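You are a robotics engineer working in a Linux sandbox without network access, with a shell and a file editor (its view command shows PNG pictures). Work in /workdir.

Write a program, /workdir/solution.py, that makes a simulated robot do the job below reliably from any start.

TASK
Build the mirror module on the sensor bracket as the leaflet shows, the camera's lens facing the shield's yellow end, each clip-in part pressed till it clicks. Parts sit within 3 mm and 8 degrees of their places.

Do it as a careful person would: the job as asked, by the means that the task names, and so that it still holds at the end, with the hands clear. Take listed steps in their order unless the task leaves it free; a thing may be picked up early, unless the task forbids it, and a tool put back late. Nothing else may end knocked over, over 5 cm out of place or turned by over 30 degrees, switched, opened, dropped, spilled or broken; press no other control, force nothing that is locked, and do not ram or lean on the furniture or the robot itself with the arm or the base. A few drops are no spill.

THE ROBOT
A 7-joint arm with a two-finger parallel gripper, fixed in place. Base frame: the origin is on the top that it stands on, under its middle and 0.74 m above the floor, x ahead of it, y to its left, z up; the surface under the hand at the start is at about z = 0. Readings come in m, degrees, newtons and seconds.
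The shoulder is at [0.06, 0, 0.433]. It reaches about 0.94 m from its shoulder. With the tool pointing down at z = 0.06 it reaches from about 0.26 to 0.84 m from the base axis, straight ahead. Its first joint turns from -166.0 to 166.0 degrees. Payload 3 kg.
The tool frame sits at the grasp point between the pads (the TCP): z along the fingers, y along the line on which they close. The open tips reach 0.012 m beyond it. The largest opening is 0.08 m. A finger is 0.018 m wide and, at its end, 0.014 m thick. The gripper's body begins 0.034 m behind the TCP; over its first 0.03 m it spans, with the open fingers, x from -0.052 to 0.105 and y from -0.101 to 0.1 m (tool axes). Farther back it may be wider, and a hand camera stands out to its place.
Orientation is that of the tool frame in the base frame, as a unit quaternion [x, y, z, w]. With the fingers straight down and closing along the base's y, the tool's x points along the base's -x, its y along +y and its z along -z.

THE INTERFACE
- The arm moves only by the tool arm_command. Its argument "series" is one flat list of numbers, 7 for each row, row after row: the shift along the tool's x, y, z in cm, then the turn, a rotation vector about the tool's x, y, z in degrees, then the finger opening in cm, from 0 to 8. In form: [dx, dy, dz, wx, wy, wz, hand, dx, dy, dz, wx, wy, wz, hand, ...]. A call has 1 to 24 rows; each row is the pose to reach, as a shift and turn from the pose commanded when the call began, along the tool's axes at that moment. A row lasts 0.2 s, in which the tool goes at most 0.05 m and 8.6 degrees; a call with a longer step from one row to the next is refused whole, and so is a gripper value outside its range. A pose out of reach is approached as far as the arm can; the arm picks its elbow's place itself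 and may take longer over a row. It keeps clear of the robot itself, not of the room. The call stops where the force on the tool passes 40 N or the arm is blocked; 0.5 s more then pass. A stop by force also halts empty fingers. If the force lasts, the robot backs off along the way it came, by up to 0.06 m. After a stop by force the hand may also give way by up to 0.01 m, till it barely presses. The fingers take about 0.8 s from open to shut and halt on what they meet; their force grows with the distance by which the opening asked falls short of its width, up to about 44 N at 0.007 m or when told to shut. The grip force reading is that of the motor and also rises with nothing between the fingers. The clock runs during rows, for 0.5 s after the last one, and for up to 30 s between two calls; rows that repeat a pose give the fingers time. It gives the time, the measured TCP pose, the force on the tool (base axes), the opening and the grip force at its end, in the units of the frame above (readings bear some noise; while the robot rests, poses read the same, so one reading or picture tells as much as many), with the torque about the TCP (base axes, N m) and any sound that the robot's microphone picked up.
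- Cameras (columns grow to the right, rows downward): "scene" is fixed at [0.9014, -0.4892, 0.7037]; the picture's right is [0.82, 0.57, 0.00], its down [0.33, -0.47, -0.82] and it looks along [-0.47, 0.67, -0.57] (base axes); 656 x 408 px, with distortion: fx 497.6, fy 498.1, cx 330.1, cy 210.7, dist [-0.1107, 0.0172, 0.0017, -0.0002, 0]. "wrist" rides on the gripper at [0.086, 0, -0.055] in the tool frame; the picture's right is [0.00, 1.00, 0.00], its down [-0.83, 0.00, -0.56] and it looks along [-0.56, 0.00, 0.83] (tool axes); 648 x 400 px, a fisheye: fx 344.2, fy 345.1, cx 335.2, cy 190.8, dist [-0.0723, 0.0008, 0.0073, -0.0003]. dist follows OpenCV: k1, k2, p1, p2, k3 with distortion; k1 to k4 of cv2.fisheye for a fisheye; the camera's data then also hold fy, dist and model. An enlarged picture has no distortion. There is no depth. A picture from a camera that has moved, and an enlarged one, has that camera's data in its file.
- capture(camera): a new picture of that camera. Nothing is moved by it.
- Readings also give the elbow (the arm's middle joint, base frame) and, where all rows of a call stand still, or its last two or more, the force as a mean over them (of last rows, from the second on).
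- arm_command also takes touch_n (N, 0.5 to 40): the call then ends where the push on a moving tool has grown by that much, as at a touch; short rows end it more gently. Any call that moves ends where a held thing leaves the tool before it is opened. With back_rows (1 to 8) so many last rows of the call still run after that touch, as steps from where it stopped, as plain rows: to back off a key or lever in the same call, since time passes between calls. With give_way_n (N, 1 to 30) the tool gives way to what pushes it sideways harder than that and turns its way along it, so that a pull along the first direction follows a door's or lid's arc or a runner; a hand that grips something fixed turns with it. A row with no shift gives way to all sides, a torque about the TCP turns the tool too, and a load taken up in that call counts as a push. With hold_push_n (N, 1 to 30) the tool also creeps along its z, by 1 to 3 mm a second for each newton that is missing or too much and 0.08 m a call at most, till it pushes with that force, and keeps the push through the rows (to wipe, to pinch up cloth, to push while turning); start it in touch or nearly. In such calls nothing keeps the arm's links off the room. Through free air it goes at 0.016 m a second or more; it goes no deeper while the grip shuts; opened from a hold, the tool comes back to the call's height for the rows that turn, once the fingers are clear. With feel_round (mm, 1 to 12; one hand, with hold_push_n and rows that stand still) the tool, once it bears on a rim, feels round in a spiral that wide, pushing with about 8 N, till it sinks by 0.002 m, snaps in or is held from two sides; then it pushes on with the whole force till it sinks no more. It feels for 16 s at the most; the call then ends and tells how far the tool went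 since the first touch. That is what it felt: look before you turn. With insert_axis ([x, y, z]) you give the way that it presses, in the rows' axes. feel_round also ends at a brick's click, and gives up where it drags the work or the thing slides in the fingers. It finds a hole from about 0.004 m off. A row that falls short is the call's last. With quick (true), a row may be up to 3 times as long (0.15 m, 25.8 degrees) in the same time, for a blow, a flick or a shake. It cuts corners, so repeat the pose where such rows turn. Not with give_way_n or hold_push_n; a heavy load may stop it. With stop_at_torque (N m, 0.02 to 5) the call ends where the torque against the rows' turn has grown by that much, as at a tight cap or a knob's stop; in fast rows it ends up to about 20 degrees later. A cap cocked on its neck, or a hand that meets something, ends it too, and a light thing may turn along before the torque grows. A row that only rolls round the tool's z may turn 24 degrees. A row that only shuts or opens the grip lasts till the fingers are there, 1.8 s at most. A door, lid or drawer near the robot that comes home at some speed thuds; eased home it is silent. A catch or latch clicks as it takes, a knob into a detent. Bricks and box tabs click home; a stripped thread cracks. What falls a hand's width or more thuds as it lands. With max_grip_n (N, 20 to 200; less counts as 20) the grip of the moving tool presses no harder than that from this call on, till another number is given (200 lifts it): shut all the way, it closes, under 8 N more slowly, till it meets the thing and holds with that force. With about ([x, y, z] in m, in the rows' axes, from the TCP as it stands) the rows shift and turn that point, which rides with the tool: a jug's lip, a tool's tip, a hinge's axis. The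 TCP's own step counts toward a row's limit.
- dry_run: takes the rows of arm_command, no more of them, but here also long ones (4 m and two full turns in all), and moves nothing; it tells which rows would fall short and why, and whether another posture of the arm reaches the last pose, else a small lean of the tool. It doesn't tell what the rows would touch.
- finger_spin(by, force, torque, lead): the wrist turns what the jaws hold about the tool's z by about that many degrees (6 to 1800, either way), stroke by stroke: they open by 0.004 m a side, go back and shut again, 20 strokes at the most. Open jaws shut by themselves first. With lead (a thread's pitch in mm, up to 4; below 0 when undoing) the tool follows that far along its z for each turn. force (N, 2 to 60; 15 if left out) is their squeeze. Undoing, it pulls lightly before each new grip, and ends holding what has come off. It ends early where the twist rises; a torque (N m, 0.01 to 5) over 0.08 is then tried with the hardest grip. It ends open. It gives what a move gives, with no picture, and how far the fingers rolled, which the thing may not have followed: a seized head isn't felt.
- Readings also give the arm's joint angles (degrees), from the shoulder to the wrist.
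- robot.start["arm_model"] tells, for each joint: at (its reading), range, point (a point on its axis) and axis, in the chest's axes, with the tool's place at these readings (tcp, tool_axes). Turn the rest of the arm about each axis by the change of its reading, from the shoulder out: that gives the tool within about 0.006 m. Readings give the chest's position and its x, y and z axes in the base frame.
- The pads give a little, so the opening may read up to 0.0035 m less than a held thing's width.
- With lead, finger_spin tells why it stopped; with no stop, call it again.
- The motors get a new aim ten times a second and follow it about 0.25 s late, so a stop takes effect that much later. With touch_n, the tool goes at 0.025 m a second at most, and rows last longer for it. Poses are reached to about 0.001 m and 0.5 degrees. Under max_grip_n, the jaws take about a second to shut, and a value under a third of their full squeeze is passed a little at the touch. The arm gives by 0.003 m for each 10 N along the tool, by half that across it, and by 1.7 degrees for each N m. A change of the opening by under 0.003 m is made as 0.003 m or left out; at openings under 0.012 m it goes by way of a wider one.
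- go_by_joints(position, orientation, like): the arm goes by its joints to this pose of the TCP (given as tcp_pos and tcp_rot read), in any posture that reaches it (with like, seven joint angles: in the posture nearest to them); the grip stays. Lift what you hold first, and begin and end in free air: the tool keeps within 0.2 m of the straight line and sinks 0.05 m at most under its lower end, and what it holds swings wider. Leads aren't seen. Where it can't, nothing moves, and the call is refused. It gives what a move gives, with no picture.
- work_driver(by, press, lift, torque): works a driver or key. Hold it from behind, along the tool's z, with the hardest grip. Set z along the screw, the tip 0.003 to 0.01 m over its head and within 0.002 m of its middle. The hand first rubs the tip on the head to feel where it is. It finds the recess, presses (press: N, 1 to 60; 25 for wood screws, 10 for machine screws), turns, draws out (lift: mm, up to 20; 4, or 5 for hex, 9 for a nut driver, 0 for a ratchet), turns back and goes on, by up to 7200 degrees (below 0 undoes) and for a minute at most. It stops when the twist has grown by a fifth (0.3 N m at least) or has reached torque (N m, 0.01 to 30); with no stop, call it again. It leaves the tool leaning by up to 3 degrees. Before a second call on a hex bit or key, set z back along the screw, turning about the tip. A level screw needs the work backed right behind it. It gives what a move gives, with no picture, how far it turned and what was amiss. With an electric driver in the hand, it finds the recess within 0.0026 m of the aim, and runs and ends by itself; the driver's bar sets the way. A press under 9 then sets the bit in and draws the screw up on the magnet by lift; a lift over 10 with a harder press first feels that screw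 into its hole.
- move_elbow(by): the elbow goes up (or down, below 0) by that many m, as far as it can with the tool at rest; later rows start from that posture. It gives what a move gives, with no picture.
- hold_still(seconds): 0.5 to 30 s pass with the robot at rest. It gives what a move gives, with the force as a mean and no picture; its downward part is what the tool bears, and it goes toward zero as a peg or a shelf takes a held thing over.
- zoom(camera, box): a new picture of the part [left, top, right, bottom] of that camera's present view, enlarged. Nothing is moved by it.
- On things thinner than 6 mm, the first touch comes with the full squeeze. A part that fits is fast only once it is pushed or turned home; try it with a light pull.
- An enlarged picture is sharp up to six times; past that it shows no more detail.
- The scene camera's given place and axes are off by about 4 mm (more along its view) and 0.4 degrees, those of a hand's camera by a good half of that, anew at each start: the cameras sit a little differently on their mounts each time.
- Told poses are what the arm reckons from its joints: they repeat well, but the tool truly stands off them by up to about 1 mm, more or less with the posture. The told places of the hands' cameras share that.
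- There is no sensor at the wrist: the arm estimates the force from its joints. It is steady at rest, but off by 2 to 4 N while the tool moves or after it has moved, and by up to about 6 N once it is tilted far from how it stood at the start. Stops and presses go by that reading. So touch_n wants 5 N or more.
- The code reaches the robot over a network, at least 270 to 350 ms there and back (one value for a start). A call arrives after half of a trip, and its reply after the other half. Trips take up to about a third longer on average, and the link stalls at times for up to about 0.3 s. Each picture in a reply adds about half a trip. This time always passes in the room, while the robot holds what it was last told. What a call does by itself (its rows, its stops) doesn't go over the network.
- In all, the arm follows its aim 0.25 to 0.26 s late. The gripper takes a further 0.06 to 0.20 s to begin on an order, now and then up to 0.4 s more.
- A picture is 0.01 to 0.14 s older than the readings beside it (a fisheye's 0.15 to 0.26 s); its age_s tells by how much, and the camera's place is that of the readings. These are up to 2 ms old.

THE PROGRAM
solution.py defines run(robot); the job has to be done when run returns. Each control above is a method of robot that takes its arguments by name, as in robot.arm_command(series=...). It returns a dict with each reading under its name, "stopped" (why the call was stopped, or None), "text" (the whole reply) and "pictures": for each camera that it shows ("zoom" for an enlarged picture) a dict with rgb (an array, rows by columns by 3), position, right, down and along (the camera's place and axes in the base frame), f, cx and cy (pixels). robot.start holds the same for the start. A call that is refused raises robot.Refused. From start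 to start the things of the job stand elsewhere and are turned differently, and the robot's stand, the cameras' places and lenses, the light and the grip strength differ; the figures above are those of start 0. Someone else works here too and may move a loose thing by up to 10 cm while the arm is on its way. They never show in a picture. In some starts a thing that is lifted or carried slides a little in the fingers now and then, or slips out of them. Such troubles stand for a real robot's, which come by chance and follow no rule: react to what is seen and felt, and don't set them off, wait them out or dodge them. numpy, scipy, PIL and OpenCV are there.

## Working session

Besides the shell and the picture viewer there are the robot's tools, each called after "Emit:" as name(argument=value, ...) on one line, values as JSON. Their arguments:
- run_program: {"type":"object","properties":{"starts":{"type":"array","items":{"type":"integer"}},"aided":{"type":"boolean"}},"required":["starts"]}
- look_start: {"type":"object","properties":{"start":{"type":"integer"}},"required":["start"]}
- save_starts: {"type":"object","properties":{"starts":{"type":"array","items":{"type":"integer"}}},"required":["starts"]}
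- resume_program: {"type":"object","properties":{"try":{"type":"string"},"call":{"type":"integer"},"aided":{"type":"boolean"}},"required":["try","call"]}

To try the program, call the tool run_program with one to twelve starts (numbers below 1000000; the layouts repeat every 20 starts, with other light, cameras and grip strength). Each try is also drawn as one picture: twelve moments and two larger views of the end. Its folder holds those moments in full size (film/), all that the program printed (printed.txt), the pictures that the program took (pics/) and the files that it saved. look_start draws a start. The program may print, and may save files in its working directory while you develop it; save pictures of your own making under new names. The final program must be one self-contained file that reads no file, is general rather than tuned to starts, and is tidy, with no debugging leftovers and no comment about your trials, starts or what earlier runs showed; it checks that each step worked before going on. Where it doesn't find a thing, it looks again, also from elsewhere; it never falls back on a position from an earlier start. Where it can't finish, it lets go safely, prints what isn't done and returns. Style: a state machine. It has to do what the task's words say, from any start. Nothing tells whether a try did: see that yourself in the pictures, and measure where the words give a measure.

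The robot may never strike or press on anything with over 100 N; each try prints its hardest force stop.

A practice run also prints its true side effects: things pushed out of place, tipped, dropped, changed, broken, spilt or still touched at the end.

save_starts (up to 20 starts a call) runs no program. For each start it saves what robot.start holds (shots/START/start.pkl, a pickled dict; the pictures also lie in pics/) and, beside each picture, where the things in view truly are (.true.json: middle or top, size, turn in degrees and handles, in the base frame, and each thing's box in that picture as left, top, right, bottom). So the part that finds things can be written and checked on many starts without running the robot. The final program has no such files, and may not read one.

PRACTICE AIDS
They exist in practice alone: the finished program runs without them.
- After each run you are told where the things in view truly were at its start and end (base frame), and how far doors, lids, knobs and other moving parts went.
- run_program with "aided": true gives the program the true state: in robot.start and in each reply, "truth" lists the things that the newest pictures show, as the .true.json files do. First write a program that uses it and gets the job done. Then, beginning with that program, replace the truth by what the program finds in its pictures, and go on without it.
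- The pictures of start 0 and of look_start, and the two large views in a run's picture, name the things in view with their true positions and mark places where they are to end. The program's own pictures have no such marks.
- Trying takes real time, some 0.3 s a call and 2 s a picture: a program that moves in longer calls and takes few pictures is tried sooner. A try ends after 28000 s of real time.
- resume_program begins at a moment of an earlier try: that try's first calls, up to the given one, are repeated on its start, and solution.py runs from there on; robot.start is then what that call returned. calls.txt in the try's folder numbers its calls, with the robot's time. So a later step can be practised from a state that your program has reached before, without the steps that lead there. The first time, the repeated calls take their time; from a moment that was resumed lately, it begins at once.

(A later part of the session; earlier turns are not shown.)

```bash
cd /workdir; cat src/45_bench.py src/47_hunt.py
```

```text
# -------------------------------------------------------------------------------- reading the bench

CELL = 2 * MM
BENCH_LOW, BENCH_CELLS = np.array([-0.8, -0.4, 0.0]), (800, 410)          # in the bracket's frame
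STREWN = np.zeros(BENCH_CELLS, bool)                                      # where parts may lie
STREWN[60:-60, 22:-30] = True
CARTON_HEIGHT = 0.13                                                      # allowed for a carton till it is measured


def ramp(values, zero, one):
    return np.clip((values - zero) / (one - zero), 0, 1).astype(np.float32)


def tones_of(rgb, table):
    """How far each pixel shows each tone, judged against the table's colour."""
    logs = np.log(rgb + 6.0) - np.log(table + 6.0)
    light, warm = logs.mean(axis=-1), logs[..., 0] - logs[..., 2]
    green = logs[..., 1] - (logs[..., 0] + logs[..., 2]) / 2
    blue, orange = ramp(warm, -0.3, -0.6), ramp(warm, 0.45, 0.8)
    dark = ramp(light, -0.5, -0.8) * (1 - blue)
    plain = ramp(np.abs(warm), 0.35, 0.2)
    grey = np.maximum(ramp(green, -0.015, -0.04), ramp(np.abs(light + 0.05), 0.25, 0.4)) * plain
    paper = ramp(logs[..., 0] - logs[..., 1], 0.025, 0.06) * ramp(warm, 0.4, 0.3) * ramp(light, -0.6, -0.4)
    bare = ramp(np.abs(warm), 0.16, 0.1) * ramp(np.abs(green), 0.06, 0.04) * ramp(light, -0.55, -0.4) * (1 - grey)
    return {"dark": dark, "blue": blue, "orange": orange, "grey": grey, "paper": paper, "bare": bare,
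            "card": ramp(warm, 0.45, 0.6) * ramp(light, -1.2, -0.9)}


def bench_points(bracket, every=1):
    i, j = np.meshgrid(*[np.arange(every // 2, count, every) for count in BENCH_CELLS], indexing="ij")
    return apply(bracket, BENCH_LOW + CELL * np.stack([i, j, 0 * i], axis=-1))


class Plan:
    """A picture laid onto the bench top.  `things` are (shape, pose) that hide some of it."""

    def __init__(self, view, bracket, things):
        self.view, self.bracket, self.things = view, bracket, []
        self.eye = apply(inverse(bracket), view.camera[:3, 3])
        local = apply(inverse(view.camera), bench_points(bracket).reshape(-1, 3))
        pixels = view.pixels(local)
        self.framed = (view.shows(pixels) & (local[:, 2] > 0.55 * np.linalg.norm(local, axis=1))).reshape(BENCH_CELLS)
        self.shown = self.framed.copy()
        for shape, where in things:
            self.hide(shape, where)
        rgb = sample(view.slopes(0.9)[0], pixels.reshape(*BENCH_CELLS, 2))
        colours = rgb[self.shown][::7] if self.shown.sum() > 50 else rgb[0]
        self.table = np.median(colours[colours.min(axis=1) >= 0.7 * np.percentile(colours.min(axis=1), 75)], axis=0)
        self.tones = tones_of(rgb, self.table)

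    def hide(self, shape, where):
        self.things.append((shape, where))
        self.shown &= cv2.dilate(self.shadow(shape, where), np.ones((5, 5))) == 0

    def shadow(self, shape, where, corner=(0, 0), size=BENCH_CELLS):
        """The cells of a window on the bench that a thing hides."""
        mask = np.zeros(size, np.uint8)
        for solid in shape.solids:
            points = apply(inverse(self.bracket) @ where, solid) - self.eye
            on_top = self.eye + points * self.eye[2] / np.maximum(-points[:, 2:], 0.01)
            cells = ((on_top - BENCH_LOW)[:, :2] / CELL - corner)[:, ::-1]
            cv2.fillConvexPoly(mask, cv2.convexHull(np.rint(cells * 8).astype(np.int32)), 1, shift=3)
        return mask

    def cartons(self):
        """The cells that show cardboard in large patches."""
        card = cv2.morphologyEx(((self.tones["card"] > 0.5) & self.shown).astype(np.uint8), cv2.MORPH_OPEN, np.ones((5, 5)))
        out = np.zeros(BENCH_CELLS, np.uint8)
        for contour in cv2.findContours(card, cv2.RETR_EXTERNAL, cv2.CHAIN_APPROX_SIMPLE)[0]:
            if cv2.contourArea(contour) > 0.0035 / CELL**2:
                cv2.drawContours(out, [contour], -1, 1, -1)
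        return cv2.morphologyEx(out, cv2.MORPH_CLOSE, np.ones((25, 25))) > 0

    def patches(self):
        """Outlines of whatever lies on the bench and isn't known."""
        odd = (self.tones["bare"] < 0.5) & self.shown & ~self.cartons() & STREWN
        odd = cv2.morphologyEx(odd.astype(np.uint8), cv2.MORPH_CLOSE, np.ones((3, 3)))
        odd = cv2.morphologyEx(odd, cv2.MORPH_OPEN, np.ones((3, 3)))
        outlines = cv2.findContours(odd, cv2.RETR_EXTERNAL, cv2.CHAIN_APPROX_SIMPLE)[0]
        return [line for line in outlines if cv2.contourArea(line) > 0.00018 / CELL**2]

    def points(self, outline):
        cells = outline.reshape(-1, 2)[:, ::-1]
        return apply(self.bracket, BENCH_LOW + CELL * level(cells, 0))

    def patches_like(self, kind, least):
        """(outline, cells) of the patches that have the part's tone and, by this share, the size of its least side."""
        side = least * np.prod(np.sort(kind.shape.high - kind.shape.low)[:2]) / CELL**2
        for outline in self.patches():
            patch = cv2.drawContours(np.zeros(BENCH_CELLS, np.float32), [outline], -1, 1.0, -1)
            if patch.sum() > side and np.sum(patch * self.tones[kind.tone]) > 0.6 * side:
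                yield outline, patch

    def guesses(self, kind):
        """(score, pose), best first, wherever a patch has about the part's outline and tone."""
        found = [guess for outline, patch in self.patches_like(kind, 0.4)
                 for guess in self._matches(kind, patch, cv2.boundingRect(outline))]
        return sorted(found, key=lambda guess: -guess[0])

    def _matches(self, kind, patch, box):
        half = int(0.65 * np.linalg.norm(kind.shape.high - kind.shape.low) / CELL) + 12
        low, size = np.array(box[1::-1]), np.array(box[:1:-1])
        middle = low + size // 2
        window = np.s_[low[0]:low[0] + size[0] + 2 * half, low[1]:low[1] + size[1] + 2 * half]
        filled = np.pad(np.where(self.shown, patch, np.float32(0.4)), half, constant_values=0.4)[window]
        tone = np.pad(self.tones[kind.tone] * self.shown, half)[window]
        seen_at = BENCH_LOW + CELL * np.r_[middle, 0]
        for rest in kind.rests:
            shrink = 1 - apply(rest, kind.shape.middle)[2] / self.eye[2]
            at = (self.eye + (seen_at - self.eye) * shrink) * [1, 1, 0]
            span = 360 / len(kind.turns) if abs(rest[2, 2]) > 0.9 else 360
            for yaw in np.arange(0, span, 6 if kind.radius > 0.05 else 15):
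                where = pose(at) @ about_z(yaw) @ rest
                inside = self.shadow(kind.shape, self.bracket @ where, middle - half, (2 * half + 1,) * 2)
                ring = cv2.dilate(inside, np.ones((7, 7))) - inside
                inside, ring = ((mask / max(mask.sum(), 1)).astype(np.float32) for mask in (inside, ring))
                scores = cv2.matchTemplate(filled, inside - ring, cv2.TM_CCORR)
                scores *= ramp(cv2.matchTemplate(tone, inside, cv2.TM_CCORR), 0.05, 0.25)
                best = np.unravel_index(np.argmax(scores), scores.shape)
                if scores[best] > 0.4:
                    yield scores[best], self.bracket @ pose(np.r_[low + best - middle, 0] * CELL * shrink) @ where

    def best_fit(self, kind):
        """(share of its edges that are borne out, pose) of the likeliest place of a part."""
        tried, best = [], (0.0, None)
        for _, guess in self.guesses(kind):
            if len(tried) < 6 + 3 * len(kind.rests) and not any(kind.alike(guess, other, 0.012, 25) for other in tried):
                tried.append(guess)
                best = max(best, self.fit(kind, guess, 6, 0 if kind.round else 10), key=first)
        return best

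    def fit(self, kind, guess, reach, swing):
        where, share = fit_on_table(self.view, kind.shape, guess, reach, swing, self.things, 0.2)
        hidden = self.shadow(kind.shape, where) > 0
        whole = hidden.any() and self.framed[hidden].mean() > 0.6 and self.shown[hidden].mean() > 0.45
        return share * whole, where


def first(pair):
    return pair[0]


class Bench:
    """What the pictures have shown of the bench top, in cells of a centimetre."""

    def __init__(self, bracket):
        self.bracket, self.points = bracket, bench_points(bracket, 5)
        self.table, self.card = np.zeros((2, *self.points.shape[:2]), bool)
        self.to_carton, self.cartons = np.ones(self.table.shape), []
        self.forget()

    def forget(self):
        self.looks = np.zeros(self.table.shape)

    def add(self, plan):
        shown, card = plan.shown[2::5, 2::5], plan.cartons()[2::5, 2::5] & STREWN[2::5, 2::5]
        bare = shown & (plan.tones["bare"][2::5, 2::5] > 0.5)
        steep = np.linalg.norm((self.points - plan.view.camera[:3, 3])[..., :2], axis=-1) < 1.3 * plan.eye[2]
        self.table |= bare
        self.card |= card
        self.looks += np.where((bare & steep) | card, 1, 0.3 * shown)

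    def clear_of(self, cells, things):
        """Those of some cells on which none of these things stands."""
        cells = cells.copy()
        for (shape, where), height in itertools.product(things, (0.01, 0.08)):
            points = apply(inverse(where), self.points[cells] + height * UP)
            cells[cells] = shape.distance(points, np.zeros(len(points)), 1.0) > 0.016
        return cells

    def outline_cartons(self, things):
        """Cardboard that isn't one of the known things counts as a carton, and so does what is unseen next to it."""
        unknown = self.clear_of(~self.table, things)
        boxes = (self.card & unknown).astype(np.uint8)
        for operation in (cv2.MORPH_CLOSE, cv2.MORPH_OPEN):
            boxes = cv2.morphologyEx(boxes, operation, np.ones((5, 5)))
        outlines = cv2.findContours(boxes, cv2.RETR_EXTERNAL, cv2.CHAIN_APPROX_NONE)[0]
        self.cartons = [self.points[outline[:, 0, 1], outline[:, 0, 0]] for outline in outlines]
        for _ in range(10):
            boxes |= cv2.dilate(boxes, np.ones((3, 3))) & unknown
        self.to_carton = (cv2.distanceTransform(1 - boxes, cv2.DIST_L2, 5) - 1.5) * 5 * CELL

    def was_bare(self, patch):
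        """Whether a good part of this patch has been seen with nothing on it."""
        return np.sum(patch[2::5, 2::5] * self.table) > 0.3 * patch[2::5, 2::5].sum()

    def from_cartons(self, points):
        cells = ((apply(inverse(self.bracket), points) - BENCH_LOW)[:, :2] / (5 * CELL)).astype(int)
        cells = np.clip(cells, 0, np.subtract(self.table.shape, 1))
        return np.maximum(self.to_carton[cells[:, 0], cells[:, 1]], points[:, 2] - CARTON_HEIGHT)

    def bare_spots(self, radius):
        """Points with nothing but bench top, or parts that are known, this far round them."""
        top = cv2.morphologyEx(self.table.astype(np.uint8), cv2.MORPH_CLOSE, np.ones((9, 9))) & STREWN[2::5, 2::5]
        apart = np.minimum(cv2.distanceTransform(top, cv2.DIST_L2, 5) * 5 * CELL, self.to_carton - 0.06)
        return self.points[::2, ::2][apart[::2, ::2] > radius]

    def unexplained(self, things, shoulder):
        """Cells within reach that no picture has shown bare and that no known thing stands on."""
        open_ = (self.looks < 0.9) & STREWN[2::5, 2::5] & (self.table | ~self.card)
        return self.clear_of(open_ & (np.linalg.norm((self.points - shoulder)[..., :2], axis=-1) < 0.93), things)


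def fit_carton(plans, outline):
    """The shape and pose of a carton with about this outline, and the share of its edges that is borne out."""
    middle, size, yaw = cv2.minAreaRect(outline[:, :2].astype(np.float32))
    start = pose((*middle, 0)) @ about_z(yaw)

    def placer(view):
        back = inverse(view.camera)
        return lambda values: back @ slid(start, values) @ np.diag([*values[3:] / 100, 1])

    sights = [Sight(plan.view, CUBE, placer(plan.view), plan.things) for plan in plans]
    guesses = [np.r_[0, 0, 0, np.divide(size, MM), height] for height in range(50, 150, 12)]
    fits = [settle(sights, guess, (10, 10, 5, 20, 20, 10), (8, 5, 3, 1.5, 0.8), guess) for guess in guesses]
    values, share = max(fits, key=lambda fit: fit[1])
    return Shape([block(*values[3:5], 0, values[5])], step=10), slid(start, values), share


def fit_leaflet(plans):
    """Where the leaflet stands behind the bracket: paper within its outline and none round it."""
    def rim(out):
        line = lattice((-210 - out, -out, 0), (210 + out, 298 + out, 0), 30)
        edge = (np.abs(line[:, 0]) > 209 + out) | (np.abs(line[:, 1] - 149) > 148 + out)
        return apply(pose((0, -0.0965, 0)) @ about_x(62.8), line[edge] * MM)

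    papers = [tones_of(plan.view.slopes(1.5)[0], plan.table)["paper"] for plan in plans]
    best, spans = np.array([0, 0.3, 0]), np.array([0.27, 0.15, 32])
    for cells, band in ((19, 22), (9, 10), (7, 6)):
        trials = best + spans * np.array(list(itertools.product(np.linspace(-1, 1, cells), repeat=3)))
        turns = Rotation.from_euler("z", trials[:, 2:], degrees=True).as_matrix()
        places = plans[0].bracket @ poses(trials * [1, 1, 0], turns)
        scores = np.zeros(len(trials))
        for plan, paper in zip(plans, papers):
            for points, sign in ((rim(-band), 1), (rim(band), -1)):
                local = apply(inverse(plan.view.camera) @ places, points).reshape(-1, 3)
                pixels = plan.view.pixels(local)
                shown = plan.view.shows(pixels) & (local[:, 2] > 0.5 * np.linalg.norm(local, axis=1))
                values = sample(paper, pixels.reshape(len(trials), -1, 2))
                scores += sign * np.mean((values - 0.4) * shown.reshape(values.shape), axis=1)
        best, spans = trials[np.argmax(scores)], 3 * spans / (cells - 1)
    return places[np.argmax(scores)], scores.max()


def refit_leaflet(views, start):
    """The leaflet's pose by its edges, from one that is within a few centimetres."""
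    def placer(view):
        back = inverse(view.camera)
        return lambda values: back @ slid(start, values)

    sights, values = [Sight(view, LEAFLET, placer(view)) for view in views], np.zeros(3)
    for scale in (1, 0.33):
        values = sweep(sights, values, scale * np.array([24, 24, 4]), scale * 48)
    values, share = settle(sights, values, (10, 10, 3), (3, 1.5, 0.8), values)
    return slid(start, values) if share > 0.3 else start


# ------------------------------------------------------------------- finding a part that has fallen

BINS, STROKES = 8, 48       # directions into which edges are sorted; points of an outline
WINDOW = 12                 # an outline lies within so many cells of its middle
QUARTERS = poses(np.zeros((24, 3)), Rotation.create_group("O").as_matrix())

Fit = namedtuple("Fit", "evidence share where")


def globe(half_turns):
    """Directions, twelve degrees apart, on so many half turns of a sphere (none: on a meridian)."""
    found = []
    for polar in np.radians(np.arange(0, 181, 12)):
        count = max(round(15 * half_turns * np.sin(polar)), 1)
        found += [(np.sin(polar) * np.cos(way), np.sin(polar) * np.sin(way), np.cos(polar))
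                  for way in np.arange(count) * np.pi * half_turns / count]
    return np.array(found)


def bin_of(directions):
    return np.rint(np.arctan2(directions[..., 1], directions[..., 0]) * BINS / np.pi).astype(int) % BINS


class Traces:
    """What a picture shows that the known things, (shape, pose), don't account for."""

    def __init__(self, view, things, tone):
        self.view, self.things = view, things
        smooth, du, dv = view.slopes(0.9)
        sharpness = np.hypot(du, dv) - np.hypot(*view.slopes(2.0)[1:])
        channel = np.argmax(sharpness, axis=2)[..., None]
        du, dv, sharpness = (np.take_along_axis(image, channel, 2)[..., 0] * 1e4 / (smooth.mean(axis=2) + 40)
                             for image in (du, dv, sharpness))
        edges = cv2.Canny(du.astype(np.int16), dv.astype(np.int16), 130, 260, L2gradient=True) > 0
        grain = cv2.medianBlur(np.uint8(np.minimum(np.hypot(du, dv), 150)), 31)
        edges &= (sharpness > 90) & (np.hypot(du, dv) > 3.0 * grain)
        ways = bin_of(np.stack([-dv, du], axis=-1))
        known = np.zeros((BINS, *edges.shape), np.uint8)
        for k, (shape, where) in enumerate(things):
            local = inverse(view.camera) @ where
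            index = Sight(view, shape, lambda _: local, things[:k] + things[k + 1:]).in_sight(None, 9999)
            ends = [view.pixels(apply(local, shape.points[index] + side * shape.tangents[index])) for side in (-MM, MM)]
            for a, b, way in zip(*np.rint(ends).astype(int), bin_of(ends[1] - ends[0])):
                cv2.line(known[way], a, b, 1, 3)
        near = [[(way + turn_) % BINS for turn_ in (-1, 0, 1)] for way in range(BINS)]
        fresh = np.array([edges & (ways == way) & ~known[near[way]].any(axis=0) for way in range(BINS)])
        self.edges = fresh.any(axis=0).astype(np.float32)
        self.distances = np.array([cv2.distanceTransform(np.uint8(~fresh[bins].any(axis=0)), cv2.DIST_L2, 3) for bins in near])
        self.tone = tones_of(smooth, np.percentile(smooth[::4, ::4], 70, axis=(0, 1)))[tone]

    def scale(self, point):
        """Pixels to a metre at a point."""
        return self.view.focal[0] / max(apply(inverse(self.view.camera), point)[2], 0.05)

    def tone_at(self, points):
        pixels = self.view.project(points)
        u, v = pixels[self.view.shows(pixels)].astype(int).T
        return self.tone[v, u]

    def promise(self, spots, size):
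        """How much the picture looks like a part of this size at each spot."""
        blur = 0.55 * size * self.scale(spots.mean(axis=0))
        edges, tone = (cv2.GaussianBlur(image, (0, 0), blur) for image in (self.edges, self.tone))
        pixels = self.view.project(spots)
        shown = self.view.shows(pixels)
        u, v = (pixels * shown[:, None]).astype(int).T
        return np.where(shown, (edges * blur)[v, u] * (0.1 + np.sqrt(tone[v, u])), 0.05)

    def strokes(self, outlines, rotations, places):
        """Pixels and direction bins of the part's outline, in each of these poses of its middle."""
        points, tangents = outlines(rotations, self.view.camera[:3, 3] - places.mean(axis=0))
        pixels = self.view.project(points + places[:, None])
        return pixels, bin_of(self.view.project(points + places[:, None] + MM * tangents) - pixels)

    def scores(self, outlines, rotations, places, tolerance):
        """For each pose, the share of the outline that has edges near it."""
        pixels, ways = self.strokes(outlines, rotations, places)
        shown = self.view.shows(pixels)
        u, v = np.rint(pixels * shown[:, None]).astype(int).T
        apart = self.distances[ways, v, u] / max(tolerance * self.scale(places[0]), 1.5)
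        return np.where(shown, np.exp(-apart**2), 0.3).reshape(-1, STROKES).mean(axis=1)

    def all_scores(self, outlines, rotations, spots, cell):
        """The same, coarsely, for every rotation at every one of some spots that are close together."""
        middle = spots.mean(axis=0)
        origin, stride, side = self.view.project(middle)[0], cell * self.scale(middle), 2 * WINDOW + 1
        pixels, ways = self.strokes(outlines, rotations, middle[None])
        u, v = (np.clip(np.rint((pixels - origin) / stride), -WINDOW, WINDOW).astype(int) + WINDOW).T
        templates = csr_matrix((np.full(len(ways), 1 / STROKES, np.float32), (ways * side + v) * side + u,
                                np.arange(0, len(ways) + 1, STROKES)), (len(rotations), BINS * side**2))
        shifts, which = np.unique(np.rint((self.view.project(spots) - origin) / stride), axis=0, return_inverse=True)
        window = np.stack(np.meshgrid(*[np.arange(-WINDOW, WINDOW + 1)] * 2), axis=-1).reshape(-1, 1, 2)
        apart = np.vstack([sample(distance, origin + stride * (window + shifts)) for distance in self.distances]) / stride
        return np.ascontiguousarray((templates @ np.exp(-apart**2).astype(np.float32)).T)[which.ravel()]


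def outlines_of(shape):
    """A function that gives points and tangents of the shape's outline, for rotations and a way to the eye."""
    ways = globe(2)
    table = [shape.outline_from(shape.middle + way) for way in ways]
    table = np.array([index[np.linspace(0, len(index) - 1, STROKES).astype(int)] for index in table])

    def outlines(rotations, to_eye):
        index = table[np.argmax(to_eye @ rotations @ ways.T, axis=1)]
        return [vectors[index] @ rotations.transpose(0, 2, 1) for vectors in (shape.points - shape.middle, shape.tangents)]
    return outlines


def polish(traces, outlines, rotations, places, cell):
    """Moves each of many poses of a part's middle, by ever smaller steps, to where its outline fits best."""
    chance, brood = np.random.default_rng(0), 20
    for scale in 0.78**np.arange(8):
        steps = chance.normal(size=(brood, 6)) * scale * np.repeat([0.5 * cell, 4], 3) * (np.arange(brood) > 0)[:, None]
        turns = Rotation.from_rotvec(steps[:, 3:], degrees=True).as_matrix()
        rotations, places = (rotations[:, None] @ turns).reshape(-1, 3, 3), (places[:, None] + steps[:, :3]).reshape(-1, 3)
        scores = sum(trace.scores(outlines, rotations, places, cell * scale) for trace in traces).reshape(-1, brood)
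        order = np.argsort(-scores.max(axis=1))[:max(len(scores) * 3 // 4, 24)]
        best = order * brood + np.argmax(scores[order], axis=1)
        rotations, places = rotations[best], places[best]
    return poses(places, rotations)


def fit_anyhow(traces, shape, start):
    """Fit of a part that may be a little off in every way."""
    middle = pose(apply(start, shape.middle))

    def placer(view):
        back = inverse(view.camera) @ middle
        return lambda values: back @ nudge(values) @ inverse(middle) @ start

    sights = [Sight(trace.view, shape, placer(trace.view), trace.things) for trace in traces]
    values, share = settle(sights, np.zeros(6), (4, 4, 4, 6, 6, 6), (shape.size * 30, 0.5, 0.3, 0.2))
    where = middle @ nudge(values) @ inverse(middle) @ start
    inner = apply(where, shape.middle + 0.85 * (shape.points - shape.middle))
    tones = np.concatenate([trace.tone_at(inner[sight.in_sight(values, 9999)]) for trace, sight in zip(traces, sights)])
    whole = sum(len(shape.seen_from(apply(inverse(where), trace.view.camera[:3, 3]))) for trace in traces)
    if VERBOSE: print(f"      tone {tones.sum() / max(len(tones), 1):.2f} seen {len(tones) / max(whole, 1):.2f} share {share:.2f}")  #dbg
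    share *= ramp(len(tones) / max(whole, 1), 0.15, 0.35) * ramp(tones.sum() / max(len(tones), 1), 0.03, 0.13)
    return Fit((share - 0.3) * len(tones), share, where)


def best_of(traces, kind, middles, most):
    """The best fit from the first few different ones of these poses of the part's middle."""
    tried = []
    for guess in middles @ pose(-kind.shape.middle):
        if len(tried) < most and not any(kind.alike(guess, other, kind.shape.size / 5, 15) for other in tried):
            tried.append(guess)
    fits = [fit_anyhow(traces, kind.shape, guess) for guess in tried]
    if VERBOSE: print("   ", (middles[0, :3, 3] * 1000).round(), " ".join(f"{f.share:.2f}/{f.evidence:.0f}" for f in fits))  #dbg
    return max(fits, key=first)


def hunt(traces, kind, middle, radius, things, expected=None):
    """The best fit of a part that lies within `radius` of a point, in any way, on whatever is there."""
    shape, cell = kind.shape, kind.shape.size / 8
    across, up = np.arange(-radius - cell, radius + cell, cell), np.arange(np.min(shape.high - shape.low) / 2 - cell, 0.11, cell)
    spots = middle * [1, 1, 0] + np.stack(np.meshgrid(across, across, up), axis=-1).reshape(-1, 3)
    room = spots[:, 2].copy()
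    for other, where in things:
        room = np.minimum(room, other.distance(apply(inverse(where), spots), 0 * room, shape.size))
    spots = spots[(room > 0) & (room < shape.size)]
    promise = np.prod([trace.promise(spots, shape.size) for trace in traces], axis=0)
    tilts = [Rotation.align_vectors([UP], [way])[0].as_matrix() for way in globe(0 if kind.round else 2 / len(kind.turns))]
    rotations = np.array([turn([0, 0, yaw]) @ tilt for tilt in tilts for yaw in range(0, 360, 12)])
    lowest = np.min(rotations[:, 2] @ (shape.hull - shape.middle).T, axis=1)
    outlines = outlines_of(shape)
    fits = [] if expected is None else [fit_anyhow(traces, shape, expected)]
    while len(fits) < 8 and promise.any() and not any(fit.share > 0.6 for fit in fits):
        apart = np.abs((spots - spots[np.argmax(promise)]) * [1, 1, 0.7]).max(axis=1) / cell
        near = spots[apart < 6.5]
        promise *= ramp(apart, 6.5, 14)
        scores = sum(trace.all_scores(outlines, rotations, near, cell) for trace in traces)
        scores[near[:, 2:] + lowest < -1.5 * cell] = 0
        order = np.argsort(-scores.max(axis=0))[:160]
        fits.append(best_of(traces, kind, polish(traces, outlines, rotations[order], near[np.argmax(scores[:, order], axis=0)], cell), 3))
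    turned = max(fits, key=first).where @ pose(shape.middle) @ QUARTERS
    return max(*fits, best_of(traces, kind, polish(traces, outlines, turned[:, :3, :3], turned[:, :3, 3], cell), 8), key=first)
VERBOSE = False  #dbg
```

```bash
cd /workdir; cat src/50_arm.py src/55_room.py src/60_plan.py
```

```text
# ----------------------------------------------------------------------------------- kinematics

class Kinematics:
    """The arm's model, for many postures at once."""

    def __init__(self, start):
        model = start["arm_model"]
        chest = pose(start["chest position"], np.transpose(start["chest axes"]))
        self.at = np.array(model["at"], float)
        self.low, self.high = np.array(model["range"], float).T + [[2.5], [-2.5]]
        self.pivots = apply(chest, model["point"])
        self.axes = unit(model["axis"]) @ chest[:3, :3].T
        self.tool = chest @ pose(model["tcp"], Rotation.from_matrix(np.transpose(model["tool_axes"])).as_matrix())
        self.shoulder = self.pivots[1]
        self.crosses = np.cross(np.eye(3), self.axes[:, None])

    def forward(self, joints):
        """Poses of the tool, and the places and directions of the joints' axes."""
        angles = np.radians(joints - self.at)[:, :, None, None]
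        turns = np.eye(3) + np.sin(angles) * self.crosses + (1 - np.cos(angles)) * (self.crosses @ self.crosses)
        rotation, shift = np.eye(3)[None], np.zeros((len(joints), 3))
        pivots, axes = [], []
        for k in range(7):
            pivots.append(rotation @ self.pivots[k] + shift)
            rotation = rotation @ turns[:, k]
            shift = pivots[k] - rotation @ self.pivots[k]
            axes.append(rotation @ self.axes[k])
        return poses(shift, rotation) @ self.tool, np.stack(pivots, axis=1), np.stack(axes, axis=1)

    def plain_postures(self, tools, swivel=0):
        """First guesses, with the elbow up or swung aside by `swivel`."""
        wrist = tools[:, :3, 3] - 0.21 * tools[:, :3, 2] - self.shoulder
        bearing = np.degrees(np.arctan2(wrist[:, 1], wrist[:, 0]))
        lean = np.interp(np.hypot(wrist[:, 0], wrist[:, 1]), [0.2, 0.75], [-10, 60])
        bend = np.interp(lean, [-10, 60], [165, 60])
        roll = wrap(bearing - np.degrees(np.arctan2(-tools[:, 0, 1], tools[:, 1, 1])) + 45) - 45
        zero = np.zeros(len(tools))
        guess = np.c_[bearing - swivel, lean + abs(swivel) / 2, zero + swivel, bend, zero, 180 - lean - bend, roll]
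        return np.clip(guess, self.low, self.high)

    def solve(self, tools, guess, rounds=24):
        """Joint angles near `guess` that put the tool at these poses, and which of them do."""
        joints = np.array(np.broadcast_to(guess, (len(tools), 7)), float)
        busy, done = np.arange(len(tools)), np.zeros(len(tools), bool)
        for _ in range(rounds):
            now, pivots, axes = self.forward(joints[busy])
            swing = Rotation.from_matrix(tools[busy, :3, :3] @ now[:, :3, :3].transpose(0, 2, 1)).as_rotvec()
            miss = np.c_[tools[busy, :3, 3] - now[:, :3, 3], 0.2 * swing]
            done[busy] = np.linalg.norm(miss, axis=1) < 0.3 * MM
            left = ~done[busy]
            if not left.any():
                break
            rates = np.concatenate([np.cross(axes, now[:, None, :3, 3] - pivots), 0.2 * axes], axis=2)[left]
            busy, miss = busy[left], miss[left, :, None]
            room = np.minimum(joints[busy] - self.low, self.high - joints[busy])
            outward = (rates @ miss)[..., 0] * (joints[busy] - (self.low + self.high) / 2) > 0
            weighted = rates * np.where(outward, np.clip(room / 25, 0.001, 1), 1)[..., None]
            damping = (1e-5 + 0.1 * np.sum(miss**2, axis=1, keepdims=True)) * np.eye(6)
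            step = weighted @ np.linalg.solve(rates.transpose(0, 2, 1) @ weighted + damping, miss)
            joints[busy] = np.clip(joints[busy] + np.degrees(step[..., 0]), self.low, self.high)
        return joints, done

    def strain(self, joints):
        """Grows as joints near their limits and as the elbow leaves its plain place."""
        room = np.minimum(joints - self.low, self.high - joints)
        stretch = np.maximum(50 - joints[:, 3], 0) / 15
        return np.sum(np.maximum(1 - room / 15, 0)**2, axis=1) + stretch**2 + (joints[:, 2] / 90)**2


# ----------------------------------------------------------------------- keeping clear of things

PALM = MM * np.vstack([
    lattice((-21, -102, -35), (21, 102, -63), 21), lattice((-31, -102, -72), (31, 102, -106), 35),
    lattice((-53, -20, -46), (-53, 20, -82), 20), lattice((-44, -44, -112), (44, 88, -150), 44),
    apply(pose((95.5, 0, -66.5)) @ about_y(-34), lattice((-13, -13, -12), (13, 13, 12), 26)),
    apply(pose((58, 0, -84)) @ about_y(-23), lattice((-28, -9, -9), (28, 9, 9), 28))])
FINGER = MM * np.vstack([lattice((-9, 0, -6), (9, 14, 12), 9), lattice((-9, 11, -15), (9, 20, -15), 9),
                         lattice((-9, 11, -24), (9, 25, -24), 14)])
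JAW = Shape([prism(oblong(20, 15, at=(0, 7)), -7, 12.5), np.vstack([level(oblong(23, 9, at=(0, 11)), -6), level(oblong(24, 26, at=(0, 14)), -35)])], step=50)
HOUSING = Shape([block(44, 210, -110, -33)], step=50)
NEAR = 0.02                 # clearances beyond this all count the same

STAND = Shape([block(346, 343, 70, 100, at=(-27, 41.5)), prism(circle(128, facets=12), 0, 70),
               block(250, 230, 100, 240, 70, at=(30, 0)), prism(circle(35, (-160, 170), facets=8), 100, 1400)], step=50)
COLUMN = Shape([prism(circle(80, (60, 0), facets=12), 240, 520)], step=50)
WALL = Shape([block(4000, 200, 0, 2000, at=(0, 520))], step=500)


def hand_points(tools, openings):
    """Points of the hand at these poses and openings, and the margin that each wants."""
    one = FINGER + np.broadcast_to(openings, len(tools))[:, None, None] * [0, 0.5, 0]
    local = np.concatenate([np.broadcast_to(PALM, (len(tools), *PALM.shape)), one, one * [1, -1, 1]], axis=1)
    return apply(tools, local), np.r_[np.full(len(PALM), 1.5 * MM), np.zeros(2 * len(FINGER))]


def hand_shapes(tool, opening):
    """What of the hand stands in its own camera's way, as (shape, pose)."""
    return [(HOUSING, tool), *[(JAW, tool @ about_z(side) @ pose((0, opening / 2, 0))) for side in (0, 180)]]


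def link_points(pivots):
    """Balls along the arm, from the elbow to the hand."""
    elbow, wrist, flange = pivots[:, 3], pivots[:, 5], pivots[:, 6]
    forearm = [elbow + (wrist - elbow) * share for share in np.linspace(0, 1, 7)]
    axis = unit(np.cross(np.cross(flange - wrist, wrist - elbow), flange - wrist))
    return np.stack([*forearm, flange, flange + 0.05 * axis, flange - 0.05 * axis], axis=1), \
        np.array([0.085, 0.08, 0.075, 0.075, 0.08, 0.085, 0.075, 0.06, 0.055, 0.055])


def skin(shape):
    """A few points along a shape's edges."""
    return shape.points[::max(1, len(shape.points) // 110)]


class Room:
    """Everything that the arm has to keep clear of, as far as it is known."""

    def __init__(self, parts):
        self.parts = parts
        self.bracket = self.leaflet = self.bench = None
        self.cartons = []           # (shape, pose) of those that have been measured
        self.floor = 0.28           # the hand stays above this while it isn't known what stands below

    def furniture(self):
        """(shape, pose, margin) of what is fixed."""
        fixed = [(STAND, np.eye(4), 4), (BRACKET, self.bracket, 0.6), (LEAFLET, self.leaflet, 10), (WALL, self.bracket, 10),
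                 *[(shape, where, 4) for shape, where in self.cartons]]
        return [(shape, where, margin * MM) for shape, where, margin in fixed if where is not None]

    def things(self, but=None):
        """The same with all known parts but one."""
        return self.furniture() + [(part.kind.shape, part.where, (0.6 if part.seated else 2) * MM)
                                   for part in self.parts if part is not but and part.where is not None]

    def shapes(self, but=None):
        return [(shape, where) for shape, where, _ in self.things(but) if shape is not WALL] + [(COLUMN, np.eye(4))]

    def clearance(self, points, radii, things, table=True):
        """For each set of balls, the room left between it and these things."""
        flat, radii = points.reshape(-1, 3), np.broadcast_to(radii, points.shape[:2]).ravel()
        out = np.minimum(flat[:, 2] - radii - self.floor, NEAR) if table else np.full(len(flat), NEAR)
        low, high = flat.min(axis=0, initial=9), flat.max(axis=0, initial=-9)
        for shape, where, margin in things:
            corners = apply(where, shape.hull)
            reach = radii.max(initial=0) + margin + NEAR
            if np.all((corners.min(axis=0) - reach < high) & (corners.max(axis=0) + reach > low)):
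                near = np.flatnonzero(flat[:, 2] - radii < corners[:, 2].max() + margin + NEAR)
                apart = shape.distance(apply(inverse(where), flat[near]), radii[near] + margin, NEAR)
                out[near] = np.minimum(out[near], apart)
        if table and self.bench is not None:
            out = np.minimum(out, self.bench.from_cartons(flat) - radii)
        return out.reshape(points.shape[:2]).min(axis=1)

    def for_hand(self, tools, openings, things):
        return self.clearance(*hand_points(tools, openings), [*things, (COLUMN, np.eye(4), 0)])

    def for_links(self, pivots, things):
        return self.clearance(*link_points(pivots), things)


# --------------------------------------------------------------------------- grips and set-downs

PLAY = 9 * MM               # the jaws open by this much more than a part's width
SEAT_PLAY = 6 * MM          # the same at a seat
HOVER = 2.5 * MM            # fingertips stop this far over a part before they feel for it
WAY = 0.07                  # length of the straight way to and from a part
FAIR, REGRIP = 3.0, 3.0     # the cost of a move that is good enough, and that of changing the grip


def tip_poses():
    """Poses of the shut hand, leaning every way, with the lowest spot of its fingertips at the origin."""
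    found = []
    for yaw, pitch, roll in itertools.product(range(0, 360, 12), range(-56, 57, 8), (0, -12, 12, -24, 24)):
        tool = about_z(yaw) @ DOWN @ about_x(roll) @ about_y(pitch)
        found.append(tool @ pose(np.sign(tool[2, :3].round(3)) * [9, 14, 12] * MM))
    return np.array(found)


TIPS = tip_poses()
Stop = namedtuple("Stop", "where tool way joints seat")


class Station(namedtuple("Station", "tools costs ways joints")):
    """How each of some grips serves a part at one place: the tool's pose, what it costs (infinite
    if it doesn't do), the straight way out from there, and the arm's posture at that way's end."""

    @classmethod
    def cheapest(cls, stations):
        """For each grip, the best of some stations."""
        best = np.argmin([station.costs for station in stations], axis=0)
        return cls(*(np.array(column)[best, np.arange(len(best))] for column in zip(*stations)))

    def stop(self, grips, index, seat=False):
        tool = self.tools[index]
        return Stop(tool @ inverse(grips.tools[index]), tool, self.ways[index], self.joints[index], seat)


class Move(namedtuple("Move", "cost width span pick put")):
    """A part is taken at one stop and put at the other; with no width, it is dragged there."""

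    def grip(self, tool):
        return Grips.listed([(tool, self.width, self.span, 0)])


class Planner:
    """Chooses how to take a part and where to put it next."""

    def __init__(self, model, room):
        self.model, self.room = model, room
        self.refused = []

    def postures(self, tools):
        joints, done = self.model.solve(tools, self.model.plain_postures(tools))
        for swivel in (60, -60):
            joints[~done], done[~done] = self.model.solve(tools[~done], self.model.plain_postures(tools[~done], swivel))
        return joints, done

    def station(self, part, where, grips, seat=False, lifted=True):
        room, tools, openings = self.room, where @ grips.tools, grips.spans + (SEAT_PLAY if seat else PLAY)
        station = Station(tools, np.full(len(tools), np.inf), np.zeros((len(tools), 3)), np.zeros((len(tools), 7)))
        others = room.things(but=part)
        things = [*others, (part.kind.shape, where, 0)]
        lean = lean_of(tools)
        bother = (lean / 20)**2 + 3 * REGRIP * part.kind.askew(grips.tools) if seat else (lean / 32)**2
        index = np.flatnonzero((lean < (50 if seat else 68)) & ~self.was_refused(tools))
        index = index[apply(tools[index], FINGER)[..., 2].min(axis=1, initial=1) > 1.5 * MM]
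        tight = np.zeros(len(tools))
        tight[index] = room.for_hand(tools[index], openings[index], others)
        index = index[tight[index] > 0]
        low = np.zeros((len(tools), 7))
        low[index], done = self.postures(tools[index])
        index = index[done]
        index = index[room.for_links(self.model.forward(low[index])[1], others) > 0]
        outward = unit((where[:3, 3] - self.model.shoulder) * [1, 1, 0])
        ways = [UP] if seat else [-tools[:, :3, 2], UP, unit(outward + 0.5 * UP)]
        for rank, way in enumerate(ways):
            way = WAY * np.broadcast_to(way, (len(tools), 3))
            left = index[np.isinf(station.costs[index])]
            for share in (0, 0.12, 0.25, 0.45, 0.7, 1):
                shifts = poses(share * way[left])
                clear = room.for_hand(shifts @ tools[left], openings[left], things) > 0
                if share and lifted and not seat:
                    clear &= room.clearance(apply(shifts @ where, skin(part.kind.shape)), 0, others, False) > -1.5 * MM
                left = left[clear]
            high, done = self.model.solve(poses(way[left]) @ tools[left], low[left])
            done &= np.abs(high - low[left]).max(axis=1, initial=0) < 35
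            left, high = left[done], high[done]
            station.ways[left], station.joints[left] = way[left], high
            station.costs[left] = (bother[left] + 0.5 * rank + self.model.strain(low[left]) + 0.5 * self.model.strain(high)
                                   + 0.6 * (1 - tight[left] / NEAR)**4 + 2 * ramp(tight[left], MM, 0))
        return station

    def was_refused(self, tools):
        out = np.zeros(len(tools), bool)
        for tool in self.refused:
            out |= np.all(np.abs(tools - tool)[:, :3] < [0.06, 0.06, 0.06, 0.006], axis=(1, 2))
        return out

    def any_way_round(self, part, where, grips, seat=False):
        """The station for the best of the ways round that the part fits.  Like grips are tried once."""
        count = len(part.kind.turns)
        tools = np.concatenate([way_round @ grips.tools for way_round in part.kind.turns])
        keys = np.rint(tools[:, :3] * [100, 100, 100, 5000] + 0.23).astype(int).reshape(len(tools), -1)
        _, once, same = np.unique(keys, axis=0, return_index=True, return_inverse=True)
        joint = self.station(part, where, Grips(tools[once], None, np.tile(grips.spans, count)[once], None), seat)
        return Station.cheapest([Station(*(column[index] for column in joint)) for index in same.reshape(count, -1)])

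    def eased(self, part, where, grips, angle):
        """The station for letting a part go while it still stands on an edge, so that the hand leans less."""
        shape, tools = part.kind.shape, where @ grips.tools
        middle = apply(where, shape.middle)
        axes = unit(np.cross(tools[:, :3, 2], -UP))
        tilts = [Rotation.from_rotvec(axes * angle * share, degrees=True).as_matrix() for share in (1, 1.5, 1.7)]
        heights = [-np.min(tilt[:, 2] @ (apply(where, shape.hull) - middle).T, axis=1) for tilt in tilts]
        tilted = poses(middle * [1, 1, 0] + heights[0][:, None] * UP, tilts[0]) @ pose(-middle) @ tools
        tilted[(lean_of(tools) < 40) | (heights[2] < heights[1])] = np.eye(4)        # needless, or it would topple
        station = self.station(part, where, grips._replace(tools=inverse(where) @ tilted))
        return station._replace(costs=station.costs + angle / 10)

    def free_spots(self, part):
        """Two points on bare bench, in easy reach, with room for the part."""
        spots = self.room.bench.bare_spots(part.kind.radius + 0.02)
        reach = np.linalg.norm((spots - self.model.shoulder)[:, :2], axis=1)
        spots, reach = spots[np.abs(reach - 0.5) < 0.2], reach[np.abs(reach - 0.5) < 0.2]
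        apart = np.full(len(spots), 0.25)
        for shape, where, _ in self.room.things(but=part):
            apart = np.minimum(apart, shape.distance(apply(inverse(where), spots + 0.01 * UP), 0 * apart, 0.25))
        apart -= part.kind.radius
        costs = (np.abs(reach - 0.48) * 3 + np.linalg.norm((spots - self.room.bracket[:3, 3])[:, :2], axis=1)
                 + 8 * np.maximum(0.08 - apart, 0) + np.where(apart > 0.012, 0, np.inf))
        for _ in range(2):
            if np.isfinite(costs).any():
                spot = spots[np.argmin(costs)]
                costs[np.linalg.norm(spots - spot, axis=1) < 0.12] = np.inf
                yield pose(spot) @ about_z(np.degrees(np.arctan2(*(spot - self.model.shoulder)[1::-1])))

    def put_station(self, part, where, grips):
        plain = self.station(part, where, grips)
        return plain, Station.cheapest([plain, *(self.eased(part, where, grips, angle) for angle in (12, 24) if part.fallen)])

    def next_move(self, part, seat, held=None):
        """The best way to bring the part to its seat or, where no one grip does that, to a place
        on the bench from which it can get there.  `held` is the grip of a part in the hand."""
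        kind = part.kind
        grips, rests = (kind.all_grips, kind.all_rests) if part.fallen else (kind.grips, kind.rests)
        now = held or grips
        pick = None if held else self.any_way_round(part, part.where, grips)
        taking = now.costs + (0 if held else pick.costs)
        if np.isinf(taking).all():
            return None
        seating = self.any_way_round(part, seat, grips, True)
        firsts = [self.any_way_round(part, seat, held, True) if held else seating]
        totals = taking + firsts[0].costs[None]
        picks, puts = [], []
        for spot, rest in itertools.product(self.free_spots(part), rests):
            if totals.min() < (FAIR if not picks else FAIR + REGRIP + 1 if len(picks) % (8 * len(rests)) else np.inf):
                break
            for where in (spot @ about_z(yaw) @ rest for yaw in range(0, 360, 45)):
                again, put = self.put_station(part, where, grips)
                picks.append(again.costs + grips.costs)
                puts.append(put.costs)
                firsts.append(self.put_station(part, where, held)[1] if held else put)
            onward = direct = REGRIP + np.min(picks + seating.costs, axis=1)
            for _ in range(2):
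                leaving = np.min(0.5 * np.array(puts) + onward[:, None], axis=0)
                onward = np.minimum(direct, REGRIP + np.min(0.5 * np.array(picks) + leaving, axis=1))
            totals = np.vstack([totals[:1], 0.5 * (taking + [put.costs for put in firsts[1:]]) + onward[:, None]])
        place, index = np.unravel_index(np.argmin(totals), totals.shape)
        if np.isinf(totals[place, index]):
            return None
        return Move(totals[place, index], now.widths[index], now.spans[index], pick and pick.stop(now, index),
                    firsts[place].stop(now, index, place == 0))

    def anywhere(self, part, held):
        """A stop on the bench for a held part, whichever way up that leaves it."""
        in_hand = inverse(held.tools[0])
        for spot, lift, yaw in itertools.product(self.free_spots(part), (0, 0.005, 0.012), range(0, 360, 45)):
            where = spot @ about_z(yaw) @ pose((0, 0, lift)) @ part.kind.resting(DOWN @ in_hand)
            station = self.station(part, where, held)
            if np.isfinite(station.costs[0]):
                return station.stop(held, 0)
        return None

    def awkwardness(self, part, where):
        """Grows as a part lies too near or too far, or close to other things."""
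        reach = np.linalg.norm((apply(where, part.kind.shape.middle) - self.model.shoulder)[:2])
        cost = 30 * max(abs(reach - 0.5) - 0.16, 0)
        for shape, place, _ in self.room.things(but=part):
            points = apply(inverse(place) @ where, skin(part.kind.shape))
            cost += (1 - shape.distance(points, np.zeros(len(points)), 0.06).min() / 0.06)**2
        return cost

    def touches(self, part, shares):
        """Poses of the shut fingers just over the part, as grips, these shares of the way to its ends."""
        shape = part.kind.shape
        top, length = apply(part.where, shape.hull)[:, 2].max() + HOVER, np.argmax(shape.high - shape.low)
        found = []
        for share in shares:
            spot = apply(part.where, shape.middle + share * (shape.high - shape.middle) * np.eye(3)[length])
            tools = inverse(part.where) @ pose((*spot[:2], top)) @ TIPS
            found += [(tool, 0, -PLAY, 3 * abs(share) + cost) for tool, cost in zip(tools, 2 * np.abs(TIPS[:, 2, 1]))]
        return Grips.listed(found)

    def press_stop(self, part):
        """The best way to set the fingertips on the part's middle, or None."""
        grips = self.touches(part, [0])
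        station = self.station(part, part.where, grips, lifted=False)
        return station.stop(grips, np.argmin(station.costs + grips.costs)) if np.isfinite(station.costs).any() else None

    def drag_move(self, part):
        """The best way to draw a part over the bench, by the fingertips, to a handier place."""
        grips, others = self.touches(part, (0, 0.4, -0.4, 0.75, -0.75)), self.room.things(but=part)
        start = self.station(part, part.where, grips, lifted=False)
        order = np.argsort(start.costs + grips.costs)[:np.isfinite(start.costs).sum()][:150]
        spots = self.room.bench.bare_spots(0.03)
        shifts = [length * turn([0, 0, way])[:, 0] for way in range(0, 360, 15) for length in (0.04, 0.07, 0.1)]
        shifts.sort(key=lambda shift: self.awkwardness(part, pose(shift) @ part.where) + 3 * np.linalg.norm(shift))
        lying = apply(part.where, skin(part.kind.shape))
        room = min(self.room.clearance(lying[None], 0, others, False)[0], 4 * MM) - MM
        for shift in shifts[:40] if len(order) else ():
            steps = poses(np.linspace(0.125, 1, 8)[:, None] * shift)
            end = apply(steps[-1] @ part.where, part.kind.shape.middle)
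            if (self.room.clearance(apply(steps, lying), 0, others, False).min() < room
                    or np.linalg.norm((spots - end)[:, :2], axis=1).min() > 0.03):
                continue
            index, joints = order, start.joints[order]
            for step in steps[[0, 2, 4, 7]]:
                tools = step @ start.tools[index]
                joints, done = self.model.solve(tools, joints)
                done &= self.room.for_hand(tools, 0, others) > 0
                done &= self.room.for_links(self.model.forward(joints)[1], others) > 0
                index, joints = index[done], joints[done]
            if len(index):
                pick = start.stop(grips, index[0])
                put = pick._replace(where=steps[-1] @ pick.where, tool=steps[-1] @ pick.tool)
                return Move(start.costs[index[0]], 0, -PLAY, pick, put)
        return None
```

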